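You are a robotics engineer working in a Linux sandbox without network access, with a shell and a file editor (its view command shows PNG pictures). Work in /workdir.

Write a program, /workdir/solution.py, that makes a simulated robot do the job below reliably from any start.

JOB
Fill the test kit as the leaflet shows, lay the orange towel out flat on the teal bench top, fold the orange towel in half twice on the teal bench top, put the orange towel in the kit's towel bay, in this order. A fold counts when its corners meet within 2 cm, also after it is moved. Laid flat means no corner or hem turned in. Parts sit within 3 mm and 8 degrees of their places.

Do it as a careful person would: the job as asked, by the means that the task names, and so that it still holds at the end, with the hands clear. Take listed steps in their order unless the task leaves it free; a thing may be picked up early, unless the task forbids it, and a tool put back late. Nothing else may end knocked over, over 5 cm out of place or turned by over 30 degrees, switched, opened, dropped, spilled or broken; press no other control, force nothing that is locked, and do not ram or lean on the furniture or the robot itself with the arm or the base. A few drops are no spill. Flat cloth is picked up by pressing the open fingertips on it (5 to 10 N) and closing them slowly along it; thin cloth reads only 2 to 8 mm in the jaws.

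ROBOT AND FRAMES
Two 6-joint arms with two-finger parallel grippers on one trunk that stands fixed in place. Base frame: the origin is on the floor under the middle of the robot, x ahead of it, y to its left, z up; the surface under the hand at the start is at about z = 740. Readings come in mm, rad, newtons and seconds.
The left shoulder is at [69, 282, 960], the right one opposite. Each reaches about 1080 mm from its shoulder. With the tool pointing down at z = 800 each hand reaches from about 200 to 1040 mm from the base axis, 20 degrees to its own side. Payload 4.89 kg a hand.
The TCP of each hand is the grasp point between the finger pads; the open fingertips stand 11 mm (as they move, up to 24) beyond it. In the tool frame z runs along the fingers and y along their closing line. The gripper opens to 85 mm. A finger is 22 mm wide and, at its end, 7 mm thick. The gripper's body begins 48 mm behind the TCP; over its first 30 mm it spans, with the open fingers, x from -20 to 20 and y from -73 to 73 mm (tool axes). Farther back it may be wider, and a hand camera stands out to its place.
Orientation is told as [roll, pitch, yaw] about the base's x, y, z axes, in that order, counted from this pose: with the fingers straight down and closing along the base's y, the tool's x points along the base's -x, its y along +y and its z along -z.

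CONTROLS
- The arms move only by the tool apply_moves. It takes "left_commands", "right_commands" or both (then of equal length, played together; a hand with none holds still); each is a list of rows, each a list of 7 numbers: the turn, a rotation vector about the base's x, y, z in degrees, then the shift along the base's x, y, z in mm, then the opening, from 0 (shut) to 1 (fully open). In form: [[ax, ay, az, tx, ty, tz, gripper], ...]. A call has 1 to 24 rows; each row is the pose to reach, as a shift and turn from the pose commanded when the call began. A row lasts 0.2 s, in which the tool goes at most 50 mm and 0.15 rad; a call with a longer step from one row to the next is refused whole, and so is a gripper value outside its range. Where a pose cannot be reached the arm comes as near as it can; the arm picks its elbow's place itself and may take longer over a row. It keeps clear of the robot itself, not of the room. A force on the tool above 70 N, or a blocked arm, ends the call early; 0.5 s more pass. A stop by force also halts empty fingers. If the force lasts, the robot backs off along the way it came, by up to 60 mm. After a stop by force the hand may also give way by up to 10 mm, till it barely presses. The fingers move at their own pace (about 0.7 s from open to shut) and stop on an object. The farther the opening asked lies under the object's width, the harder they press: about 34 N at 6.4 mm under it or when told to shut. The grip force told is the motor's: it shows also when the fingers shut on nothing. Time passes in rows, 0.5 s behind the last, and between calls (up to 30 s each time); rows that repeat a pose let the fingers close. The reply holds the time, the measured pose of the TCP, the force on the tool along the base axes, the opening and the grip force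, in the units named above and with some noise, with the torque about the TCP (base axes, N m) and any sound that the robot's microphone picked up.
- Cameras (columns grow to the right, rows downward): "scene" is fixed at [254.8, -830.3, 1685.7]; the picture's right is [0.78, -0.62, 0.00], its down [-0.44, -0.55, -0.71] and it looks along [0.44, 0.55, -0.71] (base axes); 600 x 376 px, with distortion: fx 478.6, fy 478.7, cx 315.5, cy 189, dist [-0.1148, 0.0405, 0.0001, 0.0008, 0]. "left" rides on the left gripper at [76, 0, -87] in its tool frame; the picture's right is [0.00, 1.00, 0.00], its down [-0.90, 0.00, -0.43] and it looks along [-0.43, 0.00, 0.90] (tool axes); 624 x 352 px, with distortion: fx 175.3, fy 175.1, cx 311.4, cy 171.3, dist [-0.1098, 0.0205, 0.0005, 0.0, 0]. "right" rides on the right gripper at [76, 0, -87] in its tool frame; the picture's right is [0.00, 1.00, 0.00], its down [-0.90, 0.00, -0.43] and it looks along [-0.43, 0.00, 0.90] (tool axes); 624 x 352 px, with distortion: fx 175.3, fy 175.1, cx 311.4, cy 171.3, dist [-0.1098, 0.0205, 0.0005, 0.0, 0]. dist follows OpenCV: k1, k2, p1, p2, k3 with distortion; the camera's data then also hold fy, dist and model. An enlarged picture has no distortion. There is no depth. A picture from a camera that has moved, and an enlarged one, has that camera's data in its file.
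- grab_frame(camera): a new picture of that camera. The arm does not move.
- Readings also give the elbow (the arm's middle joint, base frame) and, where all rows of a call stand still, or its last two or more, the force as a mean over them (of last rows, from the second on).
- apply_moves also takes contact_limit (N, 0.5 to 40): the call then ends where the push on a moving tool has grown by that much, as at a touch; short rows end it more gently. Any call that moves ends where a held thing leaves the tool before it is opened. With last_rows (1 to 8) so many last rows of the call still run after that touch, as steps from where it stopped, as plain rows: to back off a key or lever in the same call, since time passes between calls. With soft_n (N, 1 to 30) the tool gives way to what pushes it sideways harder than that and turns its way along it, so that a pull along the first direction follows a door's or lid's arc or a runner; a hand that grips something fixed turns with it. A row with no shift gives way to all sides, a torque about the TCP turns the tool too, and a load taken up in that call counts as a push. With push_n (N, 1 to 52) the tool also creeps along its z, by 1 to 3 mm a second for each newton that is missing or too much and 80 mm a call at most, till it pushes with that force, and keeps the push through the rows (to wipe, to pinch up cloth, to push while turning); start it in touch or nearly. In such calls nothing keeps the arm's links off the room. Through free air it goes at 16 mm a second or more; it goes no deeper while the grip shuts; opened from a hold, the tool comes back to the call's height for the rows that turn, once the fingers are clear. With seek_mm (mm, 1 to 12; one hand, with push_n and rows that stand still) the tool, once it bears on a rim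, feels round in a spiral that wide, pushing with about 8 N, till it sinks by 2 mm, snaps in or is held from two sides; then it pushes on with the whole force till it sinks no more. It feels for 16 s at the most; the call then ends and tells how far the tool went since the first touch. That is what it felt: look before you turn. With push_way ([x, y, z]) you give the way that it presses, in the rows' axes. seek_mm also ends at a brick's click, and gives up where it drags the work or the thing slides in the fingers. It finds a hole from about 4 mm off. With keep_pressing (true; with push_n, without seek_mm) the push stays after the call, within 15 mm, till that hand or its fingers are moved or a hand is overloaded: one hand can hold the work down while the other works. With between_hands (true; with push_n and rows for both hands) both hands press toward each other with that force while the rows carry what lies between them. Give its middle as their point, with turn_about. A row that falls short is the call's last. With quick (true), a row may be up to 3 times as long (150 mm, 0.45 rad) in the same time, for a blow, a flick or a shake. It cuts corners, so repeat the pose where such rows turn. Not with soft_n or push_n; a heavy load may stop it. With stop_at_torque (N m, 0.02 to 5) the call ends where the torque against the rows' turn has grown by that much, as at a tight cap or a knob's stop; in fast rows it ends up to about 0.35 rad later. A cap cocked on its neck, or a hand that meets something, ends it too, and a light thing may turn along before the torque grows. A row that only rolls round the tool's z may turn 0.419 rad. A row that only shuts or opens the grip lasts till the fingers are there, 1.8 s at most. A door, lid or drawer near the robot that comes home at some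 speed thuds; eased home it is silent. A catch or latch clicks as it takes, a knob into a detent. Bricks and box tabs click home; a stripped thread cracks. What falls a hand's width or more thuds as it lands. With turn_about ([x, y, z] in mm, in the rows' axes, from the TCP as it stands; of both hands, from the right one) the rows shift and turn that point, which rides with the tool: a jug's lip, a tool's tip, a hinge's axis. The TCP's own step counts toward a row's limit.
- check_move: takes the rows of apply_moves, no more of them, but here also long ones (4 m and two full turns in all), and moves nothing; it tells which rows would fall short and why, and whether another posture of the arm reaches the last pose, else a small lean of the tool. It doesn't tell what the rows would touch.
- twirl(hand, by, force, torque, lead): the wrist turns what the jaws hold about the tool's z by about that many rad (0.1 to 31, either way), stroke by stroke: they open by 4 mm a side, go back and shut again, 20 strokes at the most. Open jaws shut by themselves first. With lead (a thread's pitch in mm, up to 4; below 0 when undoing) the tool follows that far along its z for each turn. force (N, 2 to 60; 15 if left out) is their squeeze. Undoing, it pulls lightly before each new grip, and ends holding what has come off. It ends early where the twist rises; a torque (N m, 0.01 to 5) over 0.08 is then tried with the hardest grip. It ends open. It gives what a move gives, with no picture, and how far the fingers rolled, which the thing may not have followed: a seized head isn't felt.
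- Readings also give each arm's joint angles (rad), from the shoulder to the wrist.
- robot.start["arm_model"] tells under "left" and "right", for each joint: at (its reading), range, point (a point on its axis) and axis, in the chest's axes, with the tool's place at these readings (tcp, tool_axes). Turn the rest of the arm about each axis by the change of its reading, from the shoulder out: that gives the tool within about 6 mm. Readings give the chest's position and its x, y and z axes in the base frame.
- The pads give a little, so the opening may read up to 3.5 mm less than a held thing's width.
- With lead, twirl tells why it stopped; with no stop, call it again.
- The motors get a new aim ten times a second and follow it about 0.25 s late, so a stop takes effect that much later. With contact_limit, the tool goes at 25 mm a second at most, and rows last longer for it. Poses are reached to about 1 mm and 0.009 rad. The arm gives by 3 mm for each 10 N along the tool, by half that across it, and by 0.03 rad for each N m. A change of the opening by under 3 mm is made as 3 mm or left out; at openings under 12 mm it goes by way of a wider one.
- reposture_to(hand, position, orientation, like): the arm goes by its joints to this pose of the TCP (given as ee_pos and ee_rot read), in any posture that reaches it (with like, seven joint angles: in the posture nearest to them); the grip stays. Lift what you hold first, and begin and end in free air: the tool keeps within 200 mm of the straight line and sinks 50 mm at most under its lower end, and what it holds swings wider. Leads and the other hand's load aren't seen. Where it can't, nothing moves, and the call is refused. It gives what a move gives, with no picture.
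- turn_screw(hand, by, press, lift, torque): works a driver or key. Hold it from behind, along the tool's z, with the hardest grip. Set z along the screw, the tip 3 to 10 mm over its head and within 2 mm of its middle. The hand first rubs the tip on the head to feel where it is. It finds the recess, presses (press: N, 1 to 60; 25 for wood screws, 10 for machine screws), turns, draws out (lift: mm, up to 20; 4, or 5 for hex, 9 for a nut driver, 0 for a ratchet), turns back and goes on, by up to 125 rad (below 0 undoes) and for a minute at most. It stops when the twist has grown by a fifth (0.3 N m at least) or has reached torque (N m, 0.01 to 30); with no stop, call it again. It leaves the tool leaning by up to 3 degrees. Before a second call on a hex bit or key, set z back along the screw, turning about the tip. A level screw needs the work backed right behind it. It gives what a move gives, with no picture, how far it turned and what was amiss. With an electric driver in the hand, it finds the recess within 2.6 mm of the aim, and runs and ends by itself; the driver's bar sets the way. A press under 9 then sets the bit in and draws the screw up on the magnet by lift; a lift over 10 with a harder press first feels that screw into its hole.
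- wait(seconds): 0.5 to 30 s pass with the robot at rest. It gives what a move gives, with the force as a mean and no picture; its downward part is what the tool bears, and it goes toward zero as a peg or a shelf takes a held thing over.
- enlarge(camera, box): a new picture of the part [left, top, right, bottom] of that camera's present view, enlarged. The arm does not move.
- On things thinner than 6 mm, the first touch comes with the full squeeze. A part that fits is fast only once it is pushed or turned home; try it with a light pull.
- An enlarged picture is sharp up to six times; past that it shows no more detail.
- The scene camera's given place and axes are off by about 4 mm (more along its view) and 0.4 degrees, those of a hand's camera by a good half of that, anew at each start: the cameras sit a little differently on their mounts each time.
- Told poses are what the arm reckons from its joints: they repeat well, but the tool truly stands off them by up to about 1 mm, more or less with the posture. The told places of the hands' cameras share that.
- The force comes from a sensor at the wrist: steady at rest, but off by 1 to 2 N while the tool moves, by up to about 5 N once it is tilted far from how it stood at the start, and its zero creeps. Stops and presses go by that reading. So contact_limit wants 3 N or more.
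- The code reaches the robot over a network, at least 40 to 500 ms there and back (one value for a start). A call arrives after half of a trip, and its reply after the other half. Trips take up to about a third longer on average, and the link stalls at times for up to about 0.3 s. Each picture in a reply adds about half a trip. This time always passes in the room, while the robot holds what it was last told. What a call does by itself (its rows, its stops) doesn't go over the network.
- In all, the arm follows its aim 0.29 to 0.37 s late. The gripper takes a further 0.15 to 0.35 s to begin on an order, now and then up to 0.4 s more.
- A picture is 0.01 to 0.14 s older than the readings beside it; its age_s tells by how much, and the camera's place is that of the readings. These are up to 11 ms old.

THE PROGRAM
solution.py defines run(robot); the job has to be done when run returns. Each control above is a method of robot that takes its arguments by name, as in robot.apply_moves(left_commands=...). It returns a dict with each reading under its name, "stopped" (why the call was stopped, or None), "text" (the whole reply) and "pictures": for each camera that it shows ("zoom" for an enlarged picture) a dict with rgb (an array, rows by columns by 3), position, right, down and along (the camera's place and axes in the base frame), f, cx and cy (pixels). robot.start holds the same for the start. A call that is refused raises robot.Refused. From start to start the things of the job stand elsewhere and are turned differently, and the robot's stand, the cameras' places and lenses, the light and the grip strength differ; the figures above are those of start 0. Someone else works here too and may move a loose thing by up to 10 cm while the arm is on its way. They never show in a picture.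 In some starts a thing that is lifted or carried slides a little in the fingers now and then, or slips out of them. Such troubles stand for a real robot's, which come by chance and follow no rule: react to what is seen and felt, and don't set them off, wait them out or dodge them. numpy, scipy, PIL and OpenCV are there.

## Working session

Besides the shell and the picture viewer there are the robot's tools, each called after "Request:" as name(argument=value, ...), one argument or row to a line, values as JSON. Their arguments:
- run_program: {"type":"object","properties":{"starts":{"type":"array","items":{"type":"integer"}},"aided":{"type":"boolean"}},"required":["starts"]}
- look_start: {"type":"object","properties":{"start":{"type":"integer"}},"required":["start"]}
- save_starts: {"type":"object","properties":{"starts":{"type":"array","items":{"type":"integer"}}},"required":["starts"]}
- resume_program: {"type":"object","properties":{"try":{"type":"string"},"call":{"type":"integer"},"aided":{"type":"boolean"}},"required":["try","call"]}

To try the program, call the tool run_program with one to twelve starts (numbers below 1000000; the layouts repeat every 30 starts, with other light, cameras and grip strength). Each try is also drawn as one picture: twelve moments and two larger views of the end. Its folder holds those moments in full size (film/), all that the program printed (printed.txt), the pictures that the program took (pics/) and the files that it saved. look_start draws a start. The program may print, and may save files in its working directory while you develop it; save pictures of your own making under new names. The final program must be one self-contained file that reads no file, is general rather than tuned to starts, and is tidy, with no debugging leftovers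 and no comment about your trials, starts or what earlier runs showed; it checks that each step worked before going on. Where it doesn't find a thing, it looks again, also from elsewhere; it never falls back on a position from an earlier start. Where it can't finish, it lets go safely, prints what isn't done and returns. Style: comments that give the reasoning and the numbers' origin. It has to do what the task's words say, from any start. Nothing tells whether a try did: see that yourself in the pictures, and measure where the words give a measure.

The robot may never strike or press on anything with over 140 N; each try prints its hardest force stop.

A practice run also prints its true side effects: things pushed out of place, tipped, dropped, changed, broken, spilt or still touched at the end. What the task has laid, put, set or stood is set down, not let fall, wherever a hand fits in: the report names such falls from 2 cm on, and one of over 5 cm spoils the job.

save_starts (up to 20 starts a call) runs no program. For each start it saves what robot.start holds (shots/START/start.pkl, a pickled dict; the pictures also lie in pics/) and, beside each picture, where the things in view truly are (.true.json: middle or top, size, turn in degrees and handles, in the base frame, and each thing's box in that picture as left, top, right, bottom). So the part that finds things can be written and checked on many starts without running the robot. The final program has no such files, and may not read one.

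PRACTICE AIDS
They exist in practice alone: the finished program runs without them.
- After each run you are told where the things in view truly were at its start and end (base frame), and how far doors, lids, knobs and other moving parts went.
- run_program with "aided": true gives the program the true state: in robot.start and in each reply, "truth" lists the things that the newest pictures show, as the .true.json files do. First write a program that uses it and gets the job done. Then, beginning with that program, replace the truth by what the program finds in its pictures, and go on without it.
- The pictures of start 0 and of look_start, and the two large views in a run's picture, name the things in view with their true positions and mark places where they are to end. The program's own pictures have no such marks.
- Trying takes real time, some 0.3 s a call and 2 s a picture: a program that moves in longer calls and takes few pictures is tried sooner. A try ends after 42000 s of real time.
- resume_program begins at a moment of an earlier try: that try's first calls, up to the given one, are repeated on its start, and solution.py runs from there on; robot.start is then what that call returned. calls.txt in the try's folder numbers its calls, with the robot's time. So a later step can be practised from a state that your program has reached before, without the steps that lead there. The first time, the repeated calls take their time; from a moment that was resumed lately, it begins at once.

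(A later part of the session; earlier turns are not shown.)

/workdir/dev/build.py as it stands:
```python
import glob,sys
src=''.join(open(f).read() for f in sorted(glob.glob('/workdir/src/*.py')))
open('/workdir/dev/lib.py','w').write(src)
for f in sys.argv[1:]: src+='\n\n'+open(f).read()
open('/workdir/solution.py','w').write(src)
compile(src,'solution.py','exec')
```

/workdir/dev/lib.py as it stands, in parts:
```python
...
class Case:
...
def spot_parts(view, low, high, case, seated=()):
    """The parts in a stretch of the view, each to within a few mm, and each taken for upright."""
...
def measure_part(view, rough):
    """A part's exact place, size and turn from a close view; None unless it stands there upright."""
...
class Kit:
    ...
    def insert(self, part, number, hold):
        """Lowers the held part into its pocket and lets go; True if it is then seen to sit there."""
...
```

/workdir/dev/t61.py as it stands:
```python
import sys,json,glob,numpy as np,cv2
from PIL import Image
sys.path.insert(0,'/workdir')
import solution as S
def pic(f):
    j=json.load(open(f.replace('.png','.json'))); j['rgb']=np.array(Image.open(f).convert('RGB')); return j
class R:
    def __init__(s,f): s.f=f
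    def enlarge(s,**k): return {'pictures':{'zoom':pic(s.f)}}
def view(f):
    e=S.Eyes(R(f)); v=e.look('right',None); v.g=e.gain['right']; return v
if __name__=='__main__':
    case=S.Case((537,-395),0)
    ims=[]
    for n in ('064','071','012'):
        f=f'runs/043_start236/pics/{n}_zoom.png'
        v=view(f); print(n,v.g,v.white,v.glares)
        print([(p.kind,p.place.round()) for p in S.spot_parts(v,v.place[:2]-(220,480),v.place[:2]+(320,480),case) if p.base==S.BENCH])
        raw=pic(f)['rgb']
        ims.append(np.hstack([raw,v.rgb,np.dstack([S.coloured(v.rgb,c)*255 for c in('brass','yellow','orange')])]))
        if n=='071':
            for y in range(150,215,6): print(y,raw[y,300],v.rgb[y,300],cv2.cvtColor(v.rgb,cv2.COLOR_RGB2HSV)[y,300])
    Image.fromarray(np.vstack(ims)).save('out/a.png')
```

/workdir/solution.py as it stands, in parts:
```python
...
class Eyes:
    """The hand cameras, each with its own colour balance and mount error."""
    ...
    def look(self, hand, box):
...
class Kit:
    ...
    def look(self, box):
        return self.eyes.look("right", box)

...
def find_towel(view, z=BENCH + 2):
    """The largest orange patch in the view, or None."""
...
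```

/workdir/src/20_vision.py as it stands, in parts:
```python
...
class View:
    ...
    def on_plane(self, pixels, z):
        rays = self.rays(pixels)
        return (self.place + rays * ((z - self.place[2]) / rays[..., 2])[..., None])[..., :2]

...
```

```bash
cd /workdir; python3 - <<'E'
import sys,glob; sys.path.insert(0,'/workdir'); sys.path.insert(0,'/workdir/dev')
from t61 import *
case=S.Case((537,-395),0); seen=set()
for f in sorted(glob.glob('runs/043_start236/pics/*zoom.png')):
    p=pic(f); key=tuple(np.round(np.array(p['position'])/8))
    if key in seen: continue
    seen.add(key); v=view(f); x,y,z=p['position']
    if z>1150: print(f[-12:-9],'far',v.g.round(2),[(a.kind,a.place.round().tolist()) for a in S.spot_parts(v,v.place[:2]-(220,480),v.place[:2]+(320,480),case) if a.base==S.BENCH])
    elif 925<z<940 and y>-270:
        c0=v.on_plane([312,190],770)
        near=[a for a in S.spot_parts(v,c0-130,c0+130,case) if np.linalg.norm(a.place-c0)<30]
        print(f[-12:-9],'near',v.g.round(2),[(a.kind,(lambda m:m and (m.kind,m.place.round(1).tolist(),m.turn))(S.measure_part(v,a))) for a in near])
E
```

```text
003 far [0.72 0.92 1.05] [('red', [693.0, -6.0]), ('green', [627.0, -216.0]), ('blue', [490.0, -237.0]), ('coupling', [579.0, -125.0]), ('coupling', [650.0, -109.0]), ('coupling', [679.0, -67.0]), ('small', [748.0, -232.0]), ('medium', [602.0, -50.0]), ('small', [481.0, -37.0])]
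012 far [0.63 0.8  0.92] [('red', [695.0, -4.0]), ('green', [629.0, -214.0]), ('blue', [493.0, -236.0]), ('coupling', [581.0, -124.0]), ('coupling', [651.0, -109.0]), ('coupling', [680.0, -67.0]), ('small', [748.0, -227.0]), ('medium', [604.0, -50.0]), ('small', [484.0, -33.0])]
015 near [0.74 0.96 1.1 ] [('red', ('red', [694.5, -0.7], np.float64(14.0)))]
031 near [0.73 0.92 1.06] [('green', ('green', [629.8, -213.9], np.float64(32.0)))]
061 near [0.73 0.92 1.06] [('blue', None)]
066 far [0.62 0.79 0.91] [('coupling', [581.0, -124.0]), ('coupling', [651.0, -109.0]), ('coupling', [680.0, -68.0]), ('small', [608.0, -57.0])]
069 far [0.6  0.76 0.86] [('coupling', [580.0, -122.0]), ('coupling', [650.0, -107.0]), ('coupling', [679.0, -66.0]), ('small', [749.0, -225.0]), ('small', [603.0, -39.0]), ('small', [488.0, -25.0])]
071 near [0.72 0.9  1.02] [('medium', ('medium', [480.4, -31.1], np.int64(51)))]
081 far [0.67 0.86 0.98] [('coupling', [581.0, -126.0]), ('coupling', [651.0, -111.0]), ('coupling', [680.0, -70.0]), ('small', [750.0, -235.0]), ('small', [604.0, -57.0]), ('small', [485.0, -38.0])]
084 far [0.7  0.9  1.02] [('coupling', [580.0, -124.0]), ('coupling', [650.0, -108.0]), ('coupling', [679.0, -67.0]), ('small', [748.0, -229.0]), ('medium', [602.0, -49.0]), ('small', [482.0, -33.0])]
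096 near [0.69 0.86 0.98] [('medium', ('medium', [480.1, -30.9], np.int64(51)))]
336 far [0.68 0.87 1.  ] [('coupling', [581.0, -127.0]), ('coupling', [651.0, -111.0]), ('coupling', [680.0, -70.0]), ('small', [750.0, -235.0]), ('small', [604.0, -56.0]), ('small', [484.0, -38.0])]
666 near [0.72 0.91 1.05] [('small', ('small', [751.8, -230.7], np.int64(41)))]
```

```bash
cd /workdir; cat > dev/t66.py <<'E'
import sys,json,glob,numpy as np,cv2
sys.path.insert(0,'/workdir'); sys.path.insert(0,'/workdir/dev')
import solution as S
from t61 import pic
from PIL import Image
class R:
    def enlarge(s,**k): return {'pictures':{'zoom':s.p}}
CASTS={'plain':(1,1,1),'warm':(1.55,1.18,1.03),'cool':(.96,1.46,1.91)}
run=sys.argv[1]; show=sys.argv[3:]
fs=[f for f in sorted(glob.glob(f'runs/{run}/pics/*zoom.png')) if int(f[-12:-9])>int(sys.argv[2])]
eyes={c:S.Eyes(R()) for c in CASTS}; pl=S.Eyes(R()); ims=[]
for f in fs:
    p=pic(f); pl.robot.p=p; pl.look('left',None); line=f[-12:-9]+' '+str(np.round(p['position'])); row=[]
    for c,g in CASTS.items():
        e=eyes[c]; q=dict(p); q['rgb']=np.clip(p['rgb']*pl.gain['left']*g,0,255).astype(np.uint8)
        e.robot.p=q; v=e.look('left',None); t=S.find_towel(v); row.append(v.rgb)
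        line+=f' | {c} '+('None' if t is None else f'{t.share:.3f} {t.middle.round(1)} {int(t.whole)}')+(' G' if v.glares else '')
    print(line)
    if f[-12:-9] in show: ims.append(np.hstack(row))
if ims: Image.fromarray(np.vstack(ims)).save('out/a.png')
E
python3 dev/t66.py 043_start240 120 188 247 286
```

```text
125 [ 393. -362.  930.] | plain None | warm None | cool None
131 [ 373. -386.  938.] | plain None | warm None | cool None
133 [ 450. -105.  932.] | plain None | warm None | cool None
139 [ 393. -295.  930.] | plain None | warm None | cool None
145 [ 373. -319.  938.] | plain None | warm None | cool None
147 [ 496. -345. 1087.] | plain None | warm None | cool None
149 [ 480.  414. 1217.] | plain 0.340 [524.3 244.8] 1 | warm 0.341 [524.3 244.8] 1 | cool 0.341 [524.4 244.8] 1
152 [555. 524. 987.] | plain 0.059 [481.3 305. ] 0 | warm 0.059 [481.2 305. ] 0 | cool 0.059 [481.3 305. ] 0
154 [399. 523. 987.] | plain 0.059 [467.9 306.9] 0 | warm 0.059 [467.9 306.9] 0 | cool 0.059 [467.9 306.9] 0
156 [400. 524. 987.] | plain None | warm None | cool None
159 [ 474.  220. 1166.] | plain 0.329 [525.1 251.8] 1 | warm 0.329 [525.1 251.7] 1 | cool 0.329 [525.1 251.8] 1
173 [ 476.  166. 1166.] | plain 0.536 [546.7 211.8] 1 | warm 0.536 [546.6 211.6] 1 | cool 0.536 [546.7 211.8] 1
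188 [ 476.  -55. 1167.] | plain 0.844 [567.7 -41.1] 1 | warm 0.844 [567.8 -41.1] 1 | cool 0.843 [567.7 -41.1] 1
202 [ 476.  166. 1166.] | plain 0.941 [537.8 144. ] 1 | warm 0.941 [537.8 144. ] 1 | cool 0.941 [537.8 144. ] 1
218 [ 477.  146. 1166.] | plain 0.944 [563.1 122.5] 1 | warm 0.945 [563.1 122.5] 1 | cool 0.943 [563.  122.5] 1
220 [345. 343. 912.] | plain 0.292 [491.9 199.3] 0 | warm 0.294 [492.3 199.9] 0 | cool 0.294 [492.4 199.9] 0
222 [779. 339. 912.] | plain 0.295 [633.  195.8] 0 | warm 0.303 [632.  197.7] 0 | cool 0.297 [633.2 195.7] 0
224 [781. -91. 911.] | plain 0.286 [637.7  56. ] 0 | warm 0.286 [637.7  55.9] 0 | cool 0.286 [637.7  56. ] 0
227 [347. -94. 912.] | plain 0.287 [495.   49.1] 0 | warm 0.287 [495.   49.1] 0 | cool 0.287 [495.1  49. ] 0
238 [ 430.  324. 1167.] | plain 0.488 [483.3 320.1] 1 | warm 0.488 [483.3 320. ] 1 | cool 0.488 [483.3 320.1] 1
247 [ 423.  458. 1166.] | plain 0.481 [482.3 451.7] 1 | warm 0.481 [482.3 451.6] 1 | cool 0.482 [482.4 451.6] 1
255 [420. 467. 969.] | plain 0.369 [487.4 420.9] 0 | warm 0.367 [487.1 420.6] 0 | cool 0.367 [487.1 420.8] 0
261 [ 434.  388. 1166.] | plain 0.255 [483.  374.5] 1 | warm 0.255 [483.  374.5] 1 | cool 0.254 [483.1 374.5] 1
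263 [ 497. -345. 1087.] | plain None | warm None | cool None
272 [ 422.  553. 1166.] | plain 0.258 [481.4 525.6] 1 | warm 0.258 [481.4 525.6] 1 | cool 0.258 [481.4 525.6] 1
286 [ 546. -345. 1168.] | plain 0.273 [ 622.8 -347.7] 1 | warm 0.273 [ 622.8 -347.7] 1 | cool 0.272 [ 622.7 -347.6] 1
288 [ 497. -345. 1088.] | plain 0.272 [ 623.3 -348. ] 1 | warm 0.273 [ 623.3 -347.9] 1 | cool 0.272 [ 623.3 -347.9] 1
```

View /workdir/out/a.png

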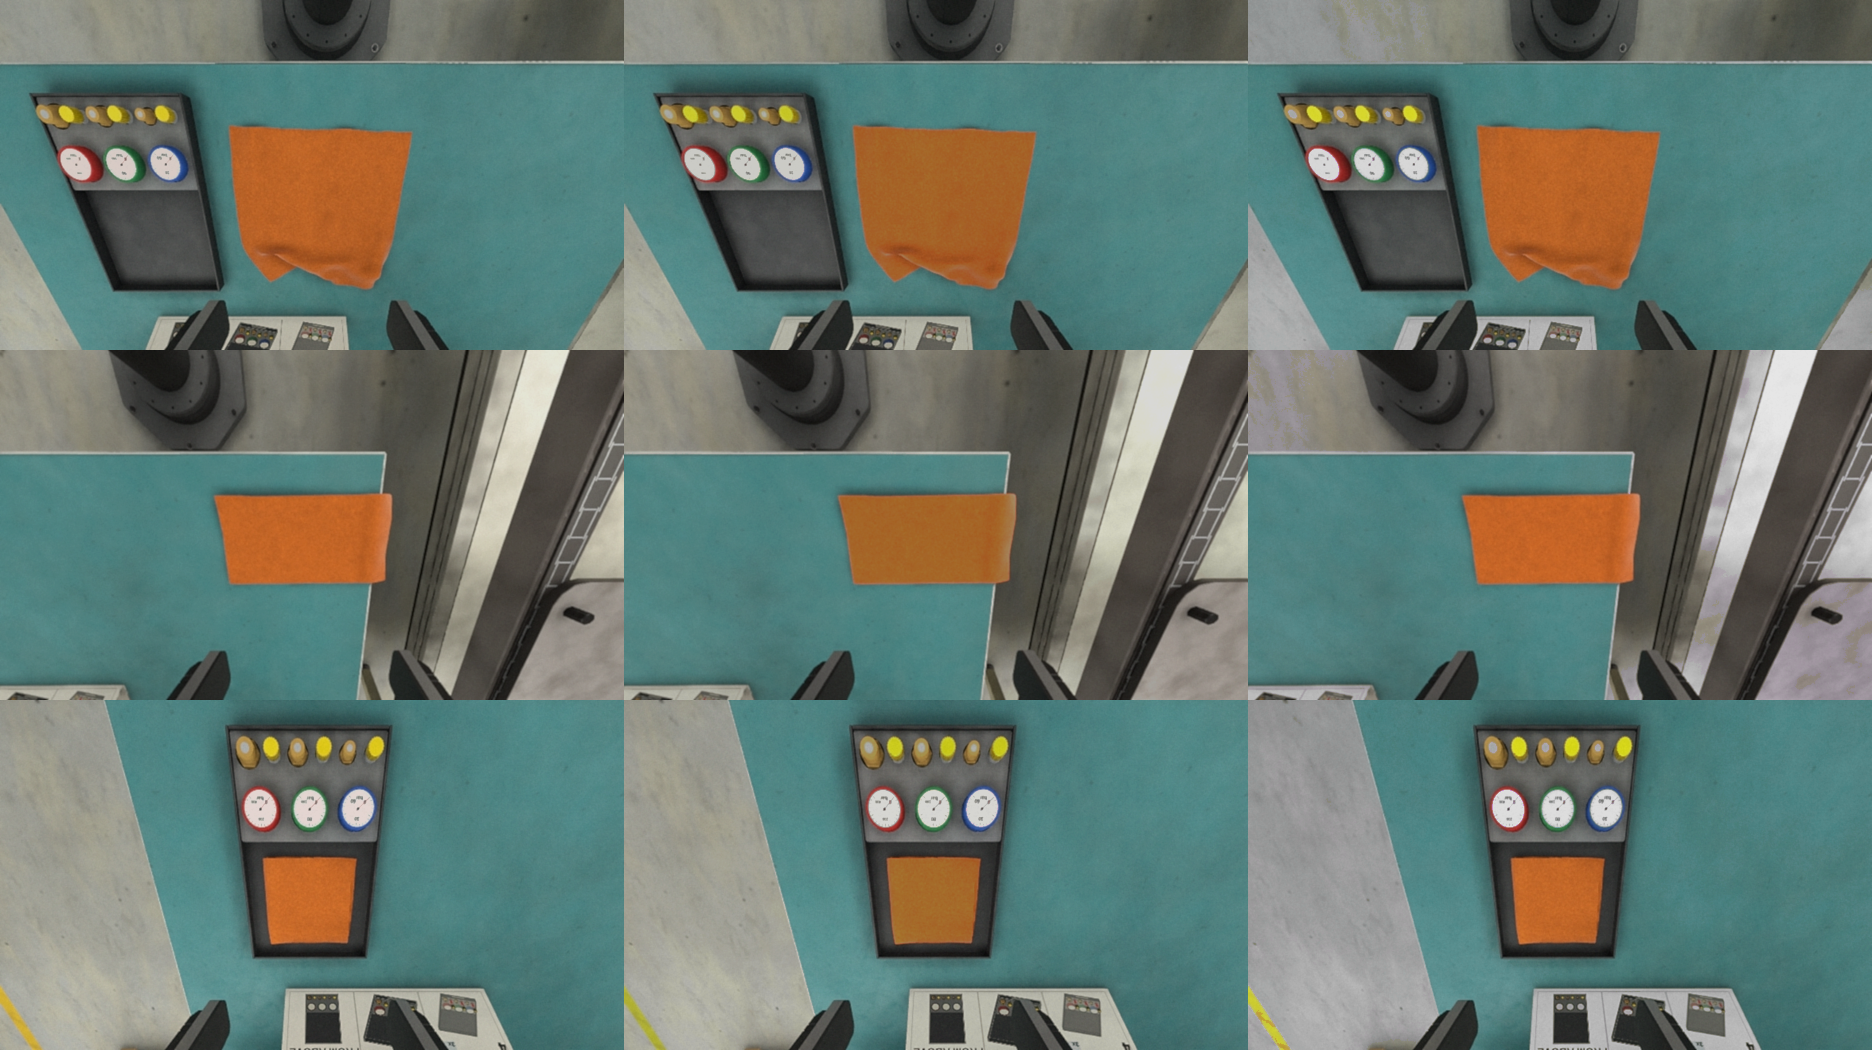

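```bash
cd /workdir; python3 dev/build.py; awk 'length>120' solution.py; python3 -m pyflakes solution.py 2>&1 | head; python3 dev/mock2.py | tail -3; python3 dev/mock3.py | tail -3; cp solution.py dev/solution_044.py; rm -rf dev/src_044; cp -r src dev/src_044; diff dev/solution_043.py solution.py
```

```text
python3.13: No module named pyflakes
The towel lies folded in its bay.
Not done: these pockets of the kit are empty: red, green, blue, large, medium, small, coupling, coupling, coupling.
mock time 164 state 5
Not done: the towel is not stowed. What stopped the work: the towel does not lie flat.
Not done: these pockets of the kit are empty: red, green, blue, large, medium, small, coupling, coupling, coupling.
mock time 506 state 0
186c186
<         self.white = 255 * np.min(gain)
---
>         self.white = 255 * np.median(gain)
302,303c302,307
<         bench = picture["rgb"][coloured(picture["rgb"], "teal") > 0]
<         if len(bench) > 0.25 * picture["rgb"][..., 0].size:
---
>         red, green, blue = np.moveaxis(picture["rgb"].astype(np.float32), -1, 0)
>         # A warm or cool cast trades red against blue, so the bench is known by its green against their product:
>         # 1.45 to 2 on the bench, under 1.2 on grey, about 3.5 on green things. The 100 keeps dark grain out.
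>         ratio = green ** 2 / (red * blue + 100)
>         bench = picture["rgb"][(ratio > 1.3) & (ratio < 2.6) & (green > 1.1 * red)]
>         if len(bench) > 0.25 * green.size:
306c310
<             self.gain[hand] = TEAL / colour if colour.max() < 225 else np.full(3, TEAL[0] / colour[0])
---
>             self.gain[hand] = TEAL / colour if colour[1] < 225 else np.full(3, TEAL[0] / colour[0])
```

Request:
run_program(
  starts=[236,1059,248,249,250,251,252,253,254,255,256,257],
)

```text
start 236: the program ran to its end; ended at 572 s after 245 calls; force stops 0; side effects: none; picture: runs/047_start236/film.png
truly, at the start (base frame, mm): blue test gauge middle [490.0, -236.0, 755.0], turned 102.0 degrees; green test gauge middle [629.0, -215.0, 755.0], turned 165.0 degrees; red test gauge middle [695.0, -1.0, 755.0], turned 150.0 degrees; small test adapter middle [752.0, -231.0, 756.0], turned -140.0 degrees; test coupling middle [650.0, -108.0, 758.0], turned -48.0 degrees; medium test adapter middle [480.0, -32.0, 756.0], turned 52.0 degrees; test coupling middle [579.0, -124.0, 758.0], turned 132.0 degrees; large test adapter middle [602.0, -49.0, 756.0], turned 12.0 degrees; test coupling middle [679.0, -67.0, 758.0], turned -78.0 degrees; orange towel middle [586.0, 174.0, 756.0], its own corners [[629.0, 191.0, 741.0], [689.0, 174.0, 745.0], [513.0, 147.0, 741.0], [521.0, 223.0, 741.0]], 26% lying open; teal bench top top [750.0, -70.0, 740.0], turned -90.0 degrees; kit's towel bay top [672.0, -395.0, 744.0], turned -90.0 degrees; test kit case middle [608.0, -395.0, 754.0], turned -90.0 degrees
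truly, at the end (base frame, mm): blue test gauge middle [538.0, -327.0, 767.0], turned -88.0 degrees; green test gauge middle [538.0, -394.0, 767.0], turned 165.0 degrees; red test gauge middle [538.0, -463.0, 767.0], turned -91.0 degrees; small test adapter middle [472.0, -343.0, 768.0], turned -150.0 degrees; test coupling middle [473.0, -378.0, 770.0], turned -47.0 degrees; medium test adapter middle [473.0, -410.0, 768.0], turned 30.0 degrees; test coupling middle [473.0, -443.0, 770.0], turned 132.0 degrees; large test adapter middle [473.0, -477.0, 768.0], turned 29.0 degrees; test coupling middle [473.0, -311.0, 770.0], turned -82.0 degrees; orange towel middle [668.0, -389.0, 747.0], its own corners [[597.0, -319.0, 746.0], [596.0, -324.0, 745.0], [600.0, -324.0, 752.0], [599.0, -319.0, 747.0]], 27% lying open; teal bench top top [750.0, -70.0, 740.0], turned -90.0 degrees; kit's towel bay top [672.0, -395.0, 744.0], turned -90.0 degrees; test kit case middle [608.0, -395.0, 754.0], turned -90.0 degrees
The towel lies folded in its bay.
The kit is full.

start 1059: the program ran to its end; ended at 501 s after 240 calls; force stops 0; side effects: none; picture: runs/047_start1059/film.png
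truly, at the start (base frame, mm): blue test gauge middle [586.0, -121.0, 755.0], turned -35.0 degrees; green test gauge middle [571.0, 12.0, 755.0], turned 15.0 degrees; red test gauge middle [691.0, -105.0, 755.0], turned -44.0 degrees; small test adapter middle [705.0, 8.0, 756.0], turned 56.0 degrees; test coupling middle [660.0, -251.0, 758.0], turned -150.0 degrees; medium test adapter middle [500.0, -74.0, 756.0], turned -52.0 degrees; test coupling middle [784.0, -225.0, 758.0], turned 83.0 degrees; large test adapter middle [497.0, -10.0, 756.0], turned -95.0 degrees; test coupling middle [591.0, -203.0, 758.0], turned -119.0 degrees; orange towel middle [577.0, 217.0, 757.0], its own corners [[630.0, 221.0, 741.0], [674.0, 156.0, 748.0], [469.0, 214.0, 741.0], [553.0, 302.0, 755.0]], 31% lying open; teal bench top top [750.0, -70.0, 740.0], turned -90.0 degrees; kit's towel bay top [672.0, -395.0, 744.0], turned -90.0 degrees; test kit case middle [608.0, -395.0, 754.0], turned -90.0 degrees
truly, at the end (base frame, mm): blue test gauge middle [537.0, -327.0, 767.0], turned -87.0 degrees; green test gauge middle [537.0, -395.0, 767.0], turned -89.0 degrees; red test gauge middle [538.0, -463.0, 767.0], turned -92.0 degrees; small test adapter middle [472.0, -342.0, 768.0], turned 90.0 degrees; test coupling middle [473.0, -442.0, 770.0], turned -114.0 degrees; medium test adapter middle [473.0, -409.0, 768.0], turned -31.0 degrees; test coupling middle [471.0, -311.0, 770.0], turned 83.0 degrees; large test adapter middle [473.0, -477.0, 768.0], turned -89.0 degrees; test coupling middle [472.0, -376.0, 770.0], turned -117.0 degrees; orange towel middle [670.0, -386.0, 748.0], its own corners [[606.0, -312.0, 745.0], [601.0, -324.0, 753.0], [604.0, -313.0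, 749.0], [603.0, -312.0, 747.0]], 26% lying open; teal bench top top [750.0, -70.0, 740.0], turned -90.0 degrees; kit's towel bay top [672.0, -395.0, 744.0], turned -90.0 degrees; test kit case middle [608.0, -395.0, 754.0], turned -90.0 degrees; test kit leaflet middle [952.0, -152.0, 873.0], turned -86.0 degrees
The towel lies folded in its bay.
The kit is full.

start 248: the program ran to its end; ended at 1256 s after 517 calls; force stops 0; side effects: none; picture: runs/047_start248/film.png
truly, at the start (base frame, mm): blue test gauge middle [482.0, 67.0, 755.0], turned 17.0 degrees; green test gauge middle [659.0, -4.0, 755.0], turned -89.0 degrees; red test gauge middle [677.0, -151.0, 755.0], turned 83.0 degrees; small test adapter middle [826.0, -16.0, 756.0], turned 130.0 degrees; test coupling middle [483.0, -79.0, 758.0], turned -13.0 degrees; medium test adapter middle [805.0, -203.0, 756.0], turned -34.0 degrees; test coupling middle [574.0, 47.0, 758.0], turned -122.0 degrees; large test adapter middle [665.0, 105.0, 756.0], turned 4.0 degrees; test coupling middle [756.0, -137.0, 758.0], turned -154.0 degrees; orange towel middle [557.0, 245.0, 753.0], its own corners [[611.0, 255.0, 741.0], [658.0, 204.0, 743.0], [467.0, 221.0, 741.0], [535.0, 322.0, 747.0]], 33% lying open; teal bench top top [750.0, -20.0, 740.0], turned -90.0 degrees; kit's towel bay top [672.0, -345.0, 744.0], turned -90.0 degrees; test kit case middle [608.0, -345.0, 754.0], turned -90.0 degrees
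truly, at the end (base frame, mm): blue test gauge middle [537.0, -278.0, 767.0], turned -87.0 degrees; green test gauge middle [537.0, -344.0, 767.0], turned -89.0 degrees; red test gauge middle [537.0, -413.0, 767.0], turned -87.0 degrees; small test adapter middle [472.0, -292.0, 768.0], turned 152.0 degrees; test coupling middle [472.0, -393.0, 770.0], turned 35.0 degrees; medium test adapter middle [473.0, -359.0, 768.0], turned -30.0 degrees; test coupling middle [472.0, -261.0, 770.0], turned -122.0 degrees; large test adapter middle [473.0, -427.0, 768.0], turned 32.0 degrees; test coupling middle [473.0, -327.0, 770.0], turned -152.0 degrees; orange towel middle [668.0, -345.0, 748.0], its own corners [[604.0, -273.0, 752.0], [600.0, -279.0, 745.0], [598.0, -275.0, 747.0], [603.0, -269.0, 748.0]], 27% lying open; teal bench top top [750.0, -20.0, 740.0], turned -90.0 degrees; kit's towel bay top [672.0, -345.0, 744.0], turned -90.0 degrees; test kit case middle [608.0, -345.0, 754.0], turned -90.0 degrees; test kit leaflet middle [968.0, -160.0, 873.0], turned -92.0 degrees
The towel lies folded in its bay.
The kit is full.

start 249: the program ran to its end; ended at 459 s after 240 calls; force stops 0; side effects: none; picture: runs/047_start249/film.png
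truly, at the start (base frame, mm): blue test gauge middle [586.0, -121.0, 755.0], turned -35.0 degrees; green test gauge middle [571.0, 12.0, 755.0], turned 15.0 degrees; red test gauge middle [691.0, -105.0, 755.0], turned -44.0 degrees; small test adapter middle [705.0, 8.0, 756.0], turned 56.0 degrees; test coupling middle [660.0, -251.0, 758.0], turned -150.0 degrees; medium test adapter middle [500.0, -74.0, 756.0], turned -52.0 degrees; test coupling middle [784.0, -225.0, 758.0], turned 83.0 degrees; large test adapter middle [497.0, -10.0, 756.0], turned -95.0 degrees; test coupling middle [591.0, -203.0, 758.0], turned -119.0 degrees; orange towel middle [577.0, 217.0, 757.0], its own corners [[630.0, 221.0, 741.0], [674.0, 156.0, 748.0], [469.0, 214.0, 741.0], [553.0, 302.0, 755.0]], 31% lying open; teal bench top top [750.0, -70.0, 740.0], turned -90.0 degrees; kit's towel bay top [672.0, -395.0, 744.0], turned -90.0 degrees; test kit case middle [608.0, -395.0, 754.0], turned -90.0 degrees
truly, at the end (base frame, mm): blue test gauge middle [536.0, -328.0, 767.0], turned -90.0 degrees; green test gauge middle [536.0, -395.0, 767.0], turned -86.0 degrees; red test gauge middle [537.0, -464.0, 767.0], turned -90.0 degrees; small test adapter middle [471.0, -343.0, 768.0], turned 90.0 degrees; test coupling middle [472.0, -443.0, 770.0], turned -141.0 degrees; medium test adapter middle [471.0, -410.0, 768.0], turned -31.0 degrees; test coupling middle [473.0, -311.0, 770.0], turned 83.0 degrees; large test adapter middle [471.0, -478.0, 768.0], turned -89.0 degrees; test coupling middle [472.0, -377.0, 770.0], turned -117.0 degrees; orange towel middle [667.0, -393.0, 749.0], its own corners [[598.0, -321.0, 747.0], [597.0, -327.0, 746.0], [602.0, -319.0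, 745.0], [598.0, -329.0, 752.0]], 27% lying open; teal bench top top [750.0, -70.0, 740.0], turned -90.0 degrees; kit's towel bay top [672.0, -395.0, 744.0], turned -90.0 degrees; test kit case middle [608.0, -395.0, 754.0], turned -90.0 degrees; test kit leaflet middle [952.0, -152.0, 873.0], turned -86.0 degrees
The towel lies folded in its bay.
The kit is full.

start 250: the program ran to its end; ended at 501 s after 226 calls; force stops 0; side effects: none; picture: runs/047_start250/film.png
truly, at the start (base frame, mm): blue test gauge middle [739.0, -122.0, 755.0], turned -118.0 degrees; green test gauge middle [754.0, 15.0, 755.0], turned 158.0 degrees; red test gauge middle [649.0, -86.0, 755.0], turned -151.0 degrees; small test adapter middle [582.0, -103.0, 756.0], turned 155.0 degrees; test coupling middle [479.0, -111.0, 758.0], turned 87.0 degrees; medium test adapter middle [523.0, -85.0, 756.0], turned 139.0 degrees; test coupling middle [476.0, -151.0, 758.0], turned -84.0 degrees; large test adapter middle [570.0, -164.0, 756.0], turned 73.0 degrees; test coupling middle [493.0, -195.0, 758.0], turned 14.0 degrees; orange towel middle [588.0, 197.0, 754.0], its own corners [[641.0, 210.0, 741.0], [693.0, 154.0, 745.0], [493.0, 188.0, 741.0], [575.0, 273.0, 745.0]], 33% lying open; teal bench top top [750.0, -20.0, 740.0], turned -90.0 degrees; kit's towel bay top [672.0, -345.0, 744.0], turned -90.0 degrees; test kit case middle [608.0, -345.0, 754.0], turned -90.0 degrees; test kit leaflet middle [944.0, -231.0, 873.0], turned -83.0 degrees
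truly, at the end (base frame, mm): blue test gauge middle [538.0, -277.0, 767.0], turned -90.0 degrees; green test gauge middle [538.0, -344.0, 767.0], turned -88.0 degrees; red test gauge middle [537.0, -412.0, 767.0], turned -91.0 degrees; small test adapter middle [471.0, -293.0, 768.0], turned 151.0 degrees; test coupling middle [473.0, -261.0, 770.0], turned 88.0 degrees; medium test adapter middle [473.0, -359.0, 768.0], turned 150.0 degrees; test coupling middle [473.0, -327.0, 770.0], turned -84.0 degrees; large test adapter middle [472.0, -426.0, 768.0], turned 92.0 degrees; test coupling middle [473.0, -393.0, 770.0], turned 14.0 degrees; orange towel middle [672.0, -340.0, 748.0], its own corners [[604.0, -265.0, 747.0], [601.0, -268.0, 747.0], [605.0, -268.0, 745.0], [604.0, -273.0, 752.0]], 26% lying open; teal bench top top [750.0, -20.0, 740.0], turned -90.0 degrees; kit's towel bay top [672.0, -345.0, 744.0], turned -90.0 degrees; test kit case middle [608.0, -345.0, 754.0], turned -90.0 degrees; test kit leaflet middle [944.0, -231.0, 873.0], turned -83.0 degrees
The towel lies folded in its bay.
The kit is full.

start 251: the program ran to its end; ended at 1058 s after 467 calls; force stops 0; side effects: none; picture: runs/047_start251/film.png
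truly, at the start (base frame, mm): blue test gauge middle [337.0, -27.0, 755.0], turned -151.0 degrees; green test gauge middle [566.0, -119.0, 755.0], turned -114.0 degrees; red test gauge middle [481.0, 24.0, 755.0], turned 85.0 degrees; small test adapter middle [571.0, -254.0, 756.0], turned -44.0 degrees; test coupling middle [591.0, -52.0, 758.0], turned -157.0 degrees; medium test adapter middle [331.0, -148.0, 756.0], turned 15.0 degrees; test coupling middle [445.0, -95.0, 758.0], turned -14.0 degrees; large test adapter middle [515.0, -247.0, 756.0], turned 86.0 degrees; test coupling middle [495.0, -134.0, 758.0], turned -37.0 degrees; orange towel middle [402.0, 125.0, 758.0], its own corners [[458.0, 141.0, 741.0], [507.0, 86.0, 765.0], [302.0, 96.0, 741.0], [382.0, 212.0, 765.0]], 31% lying open; teal bench top top [600.0, -70.0, 740.0], turned -90.0 degrees; kit's towel bay top [522.0, -395.0, 744.0], turned -90.0 degrees; test kit leaflet middle [764.0, -44.0, 873.0], turned -93.0 degrees; test kit case middle [458.0, -395.0, 754.0], turned -90.0 degrees
truly, at the end (base frame, mm): blue test gauge middle [388.0, -328.0, 767.0], turned -93.0 degrees; green test gauge middle [388.0, -395.0, 767.0], turned -92.0 degrees; red test gauge middle [387.0, -463.0, 767.0], turned -89.0 degrees; small test adapter middle [323.0, -343.0, 768.0], turned -30.0 degrees; test coupling middle [322.0, -311.0, 770.0], turned -158.0 degrees; medium test adapter middle [322.0, -410.0, 768.0], turned 32.0 degrees; test coupling middle [322.0, -378.0, 770.0], turned -12.0 degrees; large test adapter middle [323.0, -478.0, 768.0], turned 90.0 degrees; test coupling middle [322.0, -444.0, 770.0], turned -25.0 degrees; orange towel middle [520.0, -392.0, 748.0], its own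 corners [[453.0, -324.0, 745.0], [450.0, -332.0, 750.0], [448.0, -321.0, 748.0], [449.0, -322.0, 746.0]], 26% lying open; teal bench top top [600.0, -70.0, 740.0], turned -90.0 degrees; kit's towel bay top [522.0, -395.0, 744.0], turned -90.0 degrees; test kit case middle [458.0, -395.0, 754.0], turned -90.0 degrees
The towel lies folded in its bay.
The kit is full.

start 252: the program ran to its end; ended at 452 s after 248 calls; force stops 0; side effects: none; picture: runs/047_start252/film.png
truly, at the start (base frame, mm): blue test gauge middle [579.0, -103.0, 755.0], turned -78.0 degrees; green test gauge middle [646.0, -204.0, 755.0], turned -47.0 degrees; red test gauge middle [555.0, -189.0, 755.0], turned -6.0 degrees; small test adapter middle [697.0, -76.0, 756.0], turned 151.0 degrees; test coupling middle [453.0, -97.0, 758.0], turned 21.0 degrees; medium test adapter middle [562.0, -300.0, 756.0], turned -107.0 degrees; test coupling middle [480.0, -211.0, 758.0], turned 95.0 degrees; large test adapter middle [612.0, -289.0, 756.0], turned -92.0 degrees; test coupling middle [388.0, -155.0, 758.0], turned 120.0 degrees; orange towel middle [509.0, 97.0, 755.0], its own corners [[558.0, 114.0, 741.0], [613.0, 55.0, 743.0], [409.0, 82.0, 741.0], [513.0, 177.0, 746.0]], 32% lying open; teal bench top top [700.0, -120.0, 740.0], turned -90.0 degrees; kit's towel bay top [622.0, -445.0, 744.0], turned -90.0 degrees; test kit case middle [558.0, -445.0, 754.0], turned -90.0 degrees; test kit leaflet middle [894.0, -338.0, 873.0], turned -80.0 degrees
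truly, at the end (base frame, mm): blue test gauge middle [488.0, -377.0, 767.0], turned -92.0 degrees; green test gauge middle [487.0, -446.0, 767.0], turned -88.0 degrees; red test gauge middle [488.0, -514.0, 767.0], turned -90.0 degrees; small test adapter middle [422.0, -394.0, 768.0], turned 151.0 degrees; test coupling middle [423.0, -361.0, 770.0], turned 21.0 degrees; medium test adapter middle [422.0, -461.0, 768.0], turned -89.0 degrees; test coupling middle [422.0, -494.0, 770.0], turned 139.0 degrees; large test adapter middle [423.0, -528.0, 768.0], turned -90.0 degrees; test coupling middle [423.0, -427.0, 770.0], turned 123.0 degrees; orange towel middle [617.0, -444.0, 748.0], its own corners [[554.0, -375.0, 745.0], [548.0, -379.0, 753.0], [547.0, -371.0, 753.0], [551.0, -372.0, 749.0]], 27% lying open; teal bench top top [700.0, -120.0, 740.0], turned -90.0 degrees; kit's towel bay top [622.0, -445.0, 744.0], turned -90.0 degrees; test kit case middle [558.0, -445.0, 754.0], turned -90.0 degrees; test kit leaflet middle [894.0, -338.0, 873.0], turned -80.0 degrees
The towel lies folded in its bay.
The kit is full.

start 253: the program ran to its end; ended at 761 s after 315 calls; force stops 0; side effects: none; picture: runs/047_start253/film.png
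truly, at the start (base frame, mm): blue test gauge middle [505.0, -144.0, 755.0], turned -114.0 degrees; green test gauge middle [393.0, -1.0, 755.0], turned 79.0 degrees; red test gauge middle [665.0, -7.0, 755.0], turned 11.0 degrees; small test adapter middle [465.0, -61.0, 756.0], turned -81.0 degrees; test coupling middle [398.0, -63.0, 758.0], turned -6.0 degrees; medium test adapter middle [460.0, -5.0, 756.0], turned -167.0 degrees; test coupling middle [607.0, -108.0, 758.0], turned 122.0 degrees; large test adapter middle [409.0, -241.0, 756.0], turned -155.0 degrees; test coupling middle [524.0, -250.0, 758.0], turned -102.0 degrees; orange towel middle [494.0, 165.0, 757.0], its own corners [[534.0, 209.0, 741.0], [609.0, 165.0, 750.0], [422.0, 135.0, 741.0], [432.0, 255.0, 741.0]], 30% lying open; teal bench top top [650.0, -70.0, 740.0], turned -90.0 degrees; kit's towel bay top [572.0, -395.0, 744.0], turned -90.0 degrees; test kit case middle [508.0, -395.0, 754.0], turned -90.0 degrees; test kit leaflet middle [839.0, -52.0, 873.0], turned -90.0 degrees
truly, at the end (base frame, mm): blue test gauge middle [438.0, -327.0, 767.0], turned -90.0 degrees; green test gauge middle [438.0, -394.0, 767.0], turned -92.0 degrees; red test gauge middle [438.0, -463.0, 767.0], turned -89.0 degrees; small test adapter middle [372.0, -342.0, 768.0], turned -93.0 degrees; test coupling middle [373.0, -311.0, 770.0], turned -5.0 degrees; medium test adapter middle [372.0, -410.0, 768.0], turned -151.0 degrees; test coupling middle [372.0, -377.0, 770.0], turned 122.0 degrees; large test adapter middle [373.0, -477.0, 768.0], turned -150.0 degrees; test coupling middle [372.0, -442.0, 770.0], turned -111.0 degrees; orange towel middle [571.0, -389.0, 748.0], its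 own corners [[504.0, -315.0, 749.0], [506.0, -328.0, 762.0], [508.0, -317.0, 745.0], [506.0, -317.0, 746.0]], 27% lying open; teal bench top top [650.0, -70.0, 740.0], turned -90.0 degrees; kit's towel bay top [572.0, -395.0, 744.0], turned -90.0 degrees; test kit case middle [508.0, -395.0, 754.0], turned -90.0 degrees
The towel lies folded in its bay.
The kit is full.

start 254: the program ran to its end; ended at 464 s after 235 calls; force stops 0; side effects: none; picture: runs/047_start254/film.png
truly, at the start (base frame, mm): blue test gauge middle [617.0, -20.0, 755.0], turned 45.0 degrees; green test gauge middle [806.0, -93.0, 755.0], turned 109.0 degrees; red test gauge middle [723.0, -101.0, 755.0], turned 18.0 degrees; small test adapter middle [653.0, 92.0, 756.0], turned 95.0 degrees; test coupling middle [660.0, 140.0, 758.0], turned 137.0 degrees; medium test adapter middle [538.0, -102.0, 756.0], turned -68.0 degrees; test coupling middle [570.0, 86.0, 758.0], turned 11.0 degrees; large test adapter middle [529.0, -43.0, 756.0], turned -166.0 degrees; test coupling middle [478.0, 90.0, 758.0], turned 5.0 degrees; orange towel middle [575.0, 311.0, 756.0], its own corners [[628.0, 316.0, 741.0], [690.0, 270.0, 750.0], [478.0, 305.0, 741.0], [533.0, 398.0, 747.0]], 30% lying open; teal bench top top [750.0, 30.0, 740.0], turned -90.0 degrees; kit's towel bay top [672.0, -295.0, 744.0], turned -90.0 degrees; test kit case middle [608.0, -295.0, 754.0], turned -90.0 degrees
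truly, at the end (base frame, mm): blue test gauge middle [537.0, -226.0, 767.0], turned -86.0 degrees; green test gauge middle [537.0, -294.0, 767.0], turned -90.0 degrees; red test gauge middle [536.0, -363.0, 767.0], turned -88.0 degrees; small test adapter middle [472.0, -244.0, 768.0], turned 90.0 degrees; test coupling middle [472.0, -211.0, 770.0], turned 137.0 degrees; medium test adapter middle [472.0, -310.0, 768.0], turned -88.0 degrees; test coupling middle [472.0, -342.0, 770.0], turned 11.0 degrees; large test adapter middle [472.0, -376.0, 768.0], turned -150.0 degrees; test coupling middle [472.0, -277.0, 770.0], turned 5.0 degrees; orange towel middle [669.0, -291.0, 748.0], its own corners [[603.0, -217.0, 747.0], [595.0, -223.0, 747.0], [606.0, -224.0, 745.0], [601.0, -221.0, 751.0]], 27% lying open; teal bench top top [750.0, 30.0, 740.0], turned -90.0 degrees; kit's towel bay top [672.0, -295.0, 744.0], turned -90.0 degrees; test kit case middle [608.0, -295.0, 754.0], turned -90.0 degrees; test kit leaflet middle [969.0, -65.0, 873.0], turned -86.0 degrees
The towel lies folded in its bay.
The kit is full.

start 255: the program ran to its end; ended at 424 s after 237 calls; force stops 0; side effects: none; picture: runs/047_start255/film.png
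truly, at the start (base frame, mm): blue test gauge middle [536.0, -30.0, 755.0], turned 47.0 degrees; green test gauge middle [625.0, -132.0, 755.0], turned 149.0 degrees; red test gauge middle [540.0, -194.0, 755.0], turned -18.0 degrees; small test adapter middle [592.0, -257.0, 756.0], turned -91.0 degrees; test coupling middle [699.0, -298.0, 758.0], turned -70.0 degrees; medium test adapter middle [546.0, -272.0, 756.0], turned 77.0 degrees; test coupling middle [698.0, -179.0, 758.0], turned 156.0 degrees; large test adapter middle [766.0, -149.0, 756.0], turned 170.0 degrees; test coupling middle [704.0, -128.0, 758.0], turned 130.0 degrees; orange towel middle [584.0, 161.0, 754.0], its own corners [[639.0, 150.0, 741.0], [686.0, 97.0, 744.0], [500.0, 177.0, 741.0], [582.0, 249.0, 767.0]], 33% lying open; teal bench top top [750.0, -120.0, 740.0], turned -90.0 degrees; kit's towel bay top [672.0, -445.0, 744.0], turned -90.0 degrees; test kit case middle [608.0, -445.0, 754.0], turned -90.0 degrees; test kit leaflet middle [968.0, -192.0, 873.0], turned -89.0 degrees
truly, at the end (base frame, mm): blue test gauge middle [536.0, -378.0, 767.0], turned -88.0 degrees; green test gauge middle [538.0, -445.0, 767.0], turned -106.0 degrees; red test gauge middle [537.0, -514.0, 767.0], turned -90.0 degrees; small test adapter middle [471.0, -394.0, 768.0], turned -89.0 degrees; test coupling middle [472.0, -494.0, 770.0], turned -69.0 degrees; medium test adapter middle [471.0, -461.0, 768.0], turned 88.0 degrees; test coupling middle [471.0, -427.0, 770.0], turned 157.0 degrees; large test adapter middle [472.0, -527.0, 768.0], turned 145.0 degrees; test coupling middle [472.0, -362.0, 770.0], turned 130.0 degrees; orange towel middle [668.0, -438.0, 748.0], its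 own corners [[600.0, -367.0, 748.0], [598.0, -370.0, 747.0], [599.0, -368.0, 745.0], [603.0, -374.0, 752.0]], 27% lying open; teal bench top top [750.0, -120.0, 740.0], turned -90.0 degrees; kit's towel bay top [672.0, -445.0, 744.0], turned -90.0 degrees; test kit case middle [608.0, -445.0, 754.0], turned -90.0 degrees
The towel lies folded in its bay.
The kit is full.

start 256: the program ran to its end; ended at 399 s after 219 calls; force stops 0; side effects: none; picture: runs/047_start256/film.png
truly, at the start (base frame, mm): blue test gauge middle [645.0, 38.0, 755.0], turned -42.0 degrees; green test gauge middle [547.0, -166.0, 755.0], turned 48.0 degrees; red test gauge middle [534.0, 26.0, 755.0], turned -108.0 degrees; small test adapter middle [637.0, -92.0, 756.0], turned 103.0 degrees; test coupling middle [507.0, -98.0, 758.0], turned -44.0 degrees; medium test adapter middle [472.0, -148.0, 756.0], turned 157.0 degrees; test coupling middle [616.0, -172.0, 758.0], turned -44.0 degrees; large test adapter middle [770.0, -78.0, 756.0], turned 65.0 degrees; test coupling middle [672.0, -189.0, 758.0], turned -27.0 degrees; orange towel middle [530.0, 191.0, 751.0], its own corners [[589.0, 204.0, 741.0], [652.0, 159.0, 744.0], [440.0, 160.0, 741.0], [393.0, 281.0, 741.0]], 43% lying open; teal bench top top [700.0, -70.0, 740.0], turned -90.0 degrees; kit's towel bay top [622.0, -395.0, 744.0], turned -90.0 degrees; test kit case middle [558.0, -395.0, 754.0], turned -90.0 degrees; test kit leaflet middle [924.0, -36.0, 873.0], turned -91.0 degrees
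truly, at the end (base frame, mm): blue test gauge middle [488.0, -326.0, 767.0], turned -90.0 degrees; green test gauge middle [488.0, -396.0, 767.0], turned -88.0 degrees; red test gauge middle [487.0, -464.0, 767.0], turned -92.0 degrees; small test adapter middle [422.0, -343.0, 768.0], turned 91.0 degrees; test coupling middle [423.0, -311.0, 770.0], turned -43.0 degrees; medium test adapter middle [422.0, -410.0, 768.0], turned 149.0 degrees; test coupling middle [423.0, -443.0, 770.0], turned -44.0 degrees; large test adapter middle [422.0, -477.0, 768.0], turned 89.0 degrees; test coupling middle [422.0, -377.0, 770.0], turned -27.0 degrees; orange towel middle [621.0, -392.0, 748.0], its own corners [[554.0, -323.0, 745.0], [553.0, -331.0, 758.0], [550.0, -321.0, 748.0], [553.0, -322.0, 747.0]], 26% lying open; teal bench top top [700.0, -70.0, 740.0], turned -90.0 degrees; kit's towel bay top [622.0, -395.0, 744.0], turned -90.0 degrees; test kit case middle [558.0, -395.0, 754.0], turned -90.0 degrees
The towel lies folded in its bay.
The kit is full.

start 257: the program ran to its end; ended at 575 s after 304 calls; force stops 0; side effects: none; picture: runs/047_start257/film.png
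truly, at the start (base frame, mm): blue test gauge middle [618.0, -99.0, 755.0], turned -22.0 degrees; green test gauge middle [466.0, -48.0, 755.0], turned -100.0 degrees; red test gauge middle [719.0, -109.0, 755.0], turned -52.0 degrees; small test adapter middle [697.0, -37.0, 756.0], turned -98.0 degrees; test coupling middle [506.0, -145.0, 758.0], turned 155.0 degrees; medium test adapter middle [667.0, 25.0, 756.0], turned 166.0 degrees; test coupling middle [553.0, 77.0, 758.0], turned 134.0 degrees; large test adapter middle [625.0, 121.0, 756.0], turned -161.0 degrees; test coupling middle [741.0, -30.0, 758.0], turned 154.0 degrees; orange towel middle [547.0, 290.0, 753.0], its own corners [[613.0, 325.0, 741.0], [653.0, 243.0, 754.0], [456.0, 255.0, 741.0], [522.0, 376.0, 749.0]], 39% lying open; teal bench top top [750.0, 30.0, 740.0], turned -90.0 degrees; kit's towel bay top [672.0, -295.0, 744.0], turned -90.0 degrees; test kit case middle [608.0, -295.0, 754.0], turned -90.0 degrees; test kit leaflet middle [927.0, -72.0, 873.0], turned -91.0 degrees
truly, at the end (base frame, mm): blue test gauge middle [537.0, -227.0, 767.0], turned -22.0 degrees; green test gauge middle [537.0, -295.0, 767.0], turned -89.0 degrees; red test gauge middle [538.0, -363.0, 767.0], turned -92.0 degrees; small test adapter middle [472.0, -243.0, 768.0], turned -92.0 degrees; test coupling middle [472.0, -211.0, 770.0], turned 154.0 degrees; medium test adapter middle [472.0, -310.0, 768.0], turned 150.0 degrees; test coupling middle [472.0, -343.0, 770.0], turned 135.0 degrees; large test adapter middle [472.0, -377.0, 768.0], turned -150.0 degrees; test coupling middle [471.0, -277.0, 770.0], turned 154.0 degrees; orange towel middle [669.0, -295.0, 748.0], its own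 corners [[603.0, -224.0, 745.0], [603.0, -230.0, 745.0], [602.0, -234.0, 769.0], [608.0, -227.0, 747.0]], 26% lying open; teal bench top top [750.0, 30.0, 740.0], turned -90.0 degrees; kit's towel bay top [672.0, -295.0, 744.0], turned -90.0 degrees; test kit case middle [608.0, -295.0, 754.0], turned -90.0 degrees; test kit leaflet middle [927.0, -72.0, 873.0], turned -91.0 degrees
The towel lies folded in its bay.
The kit is full.
```

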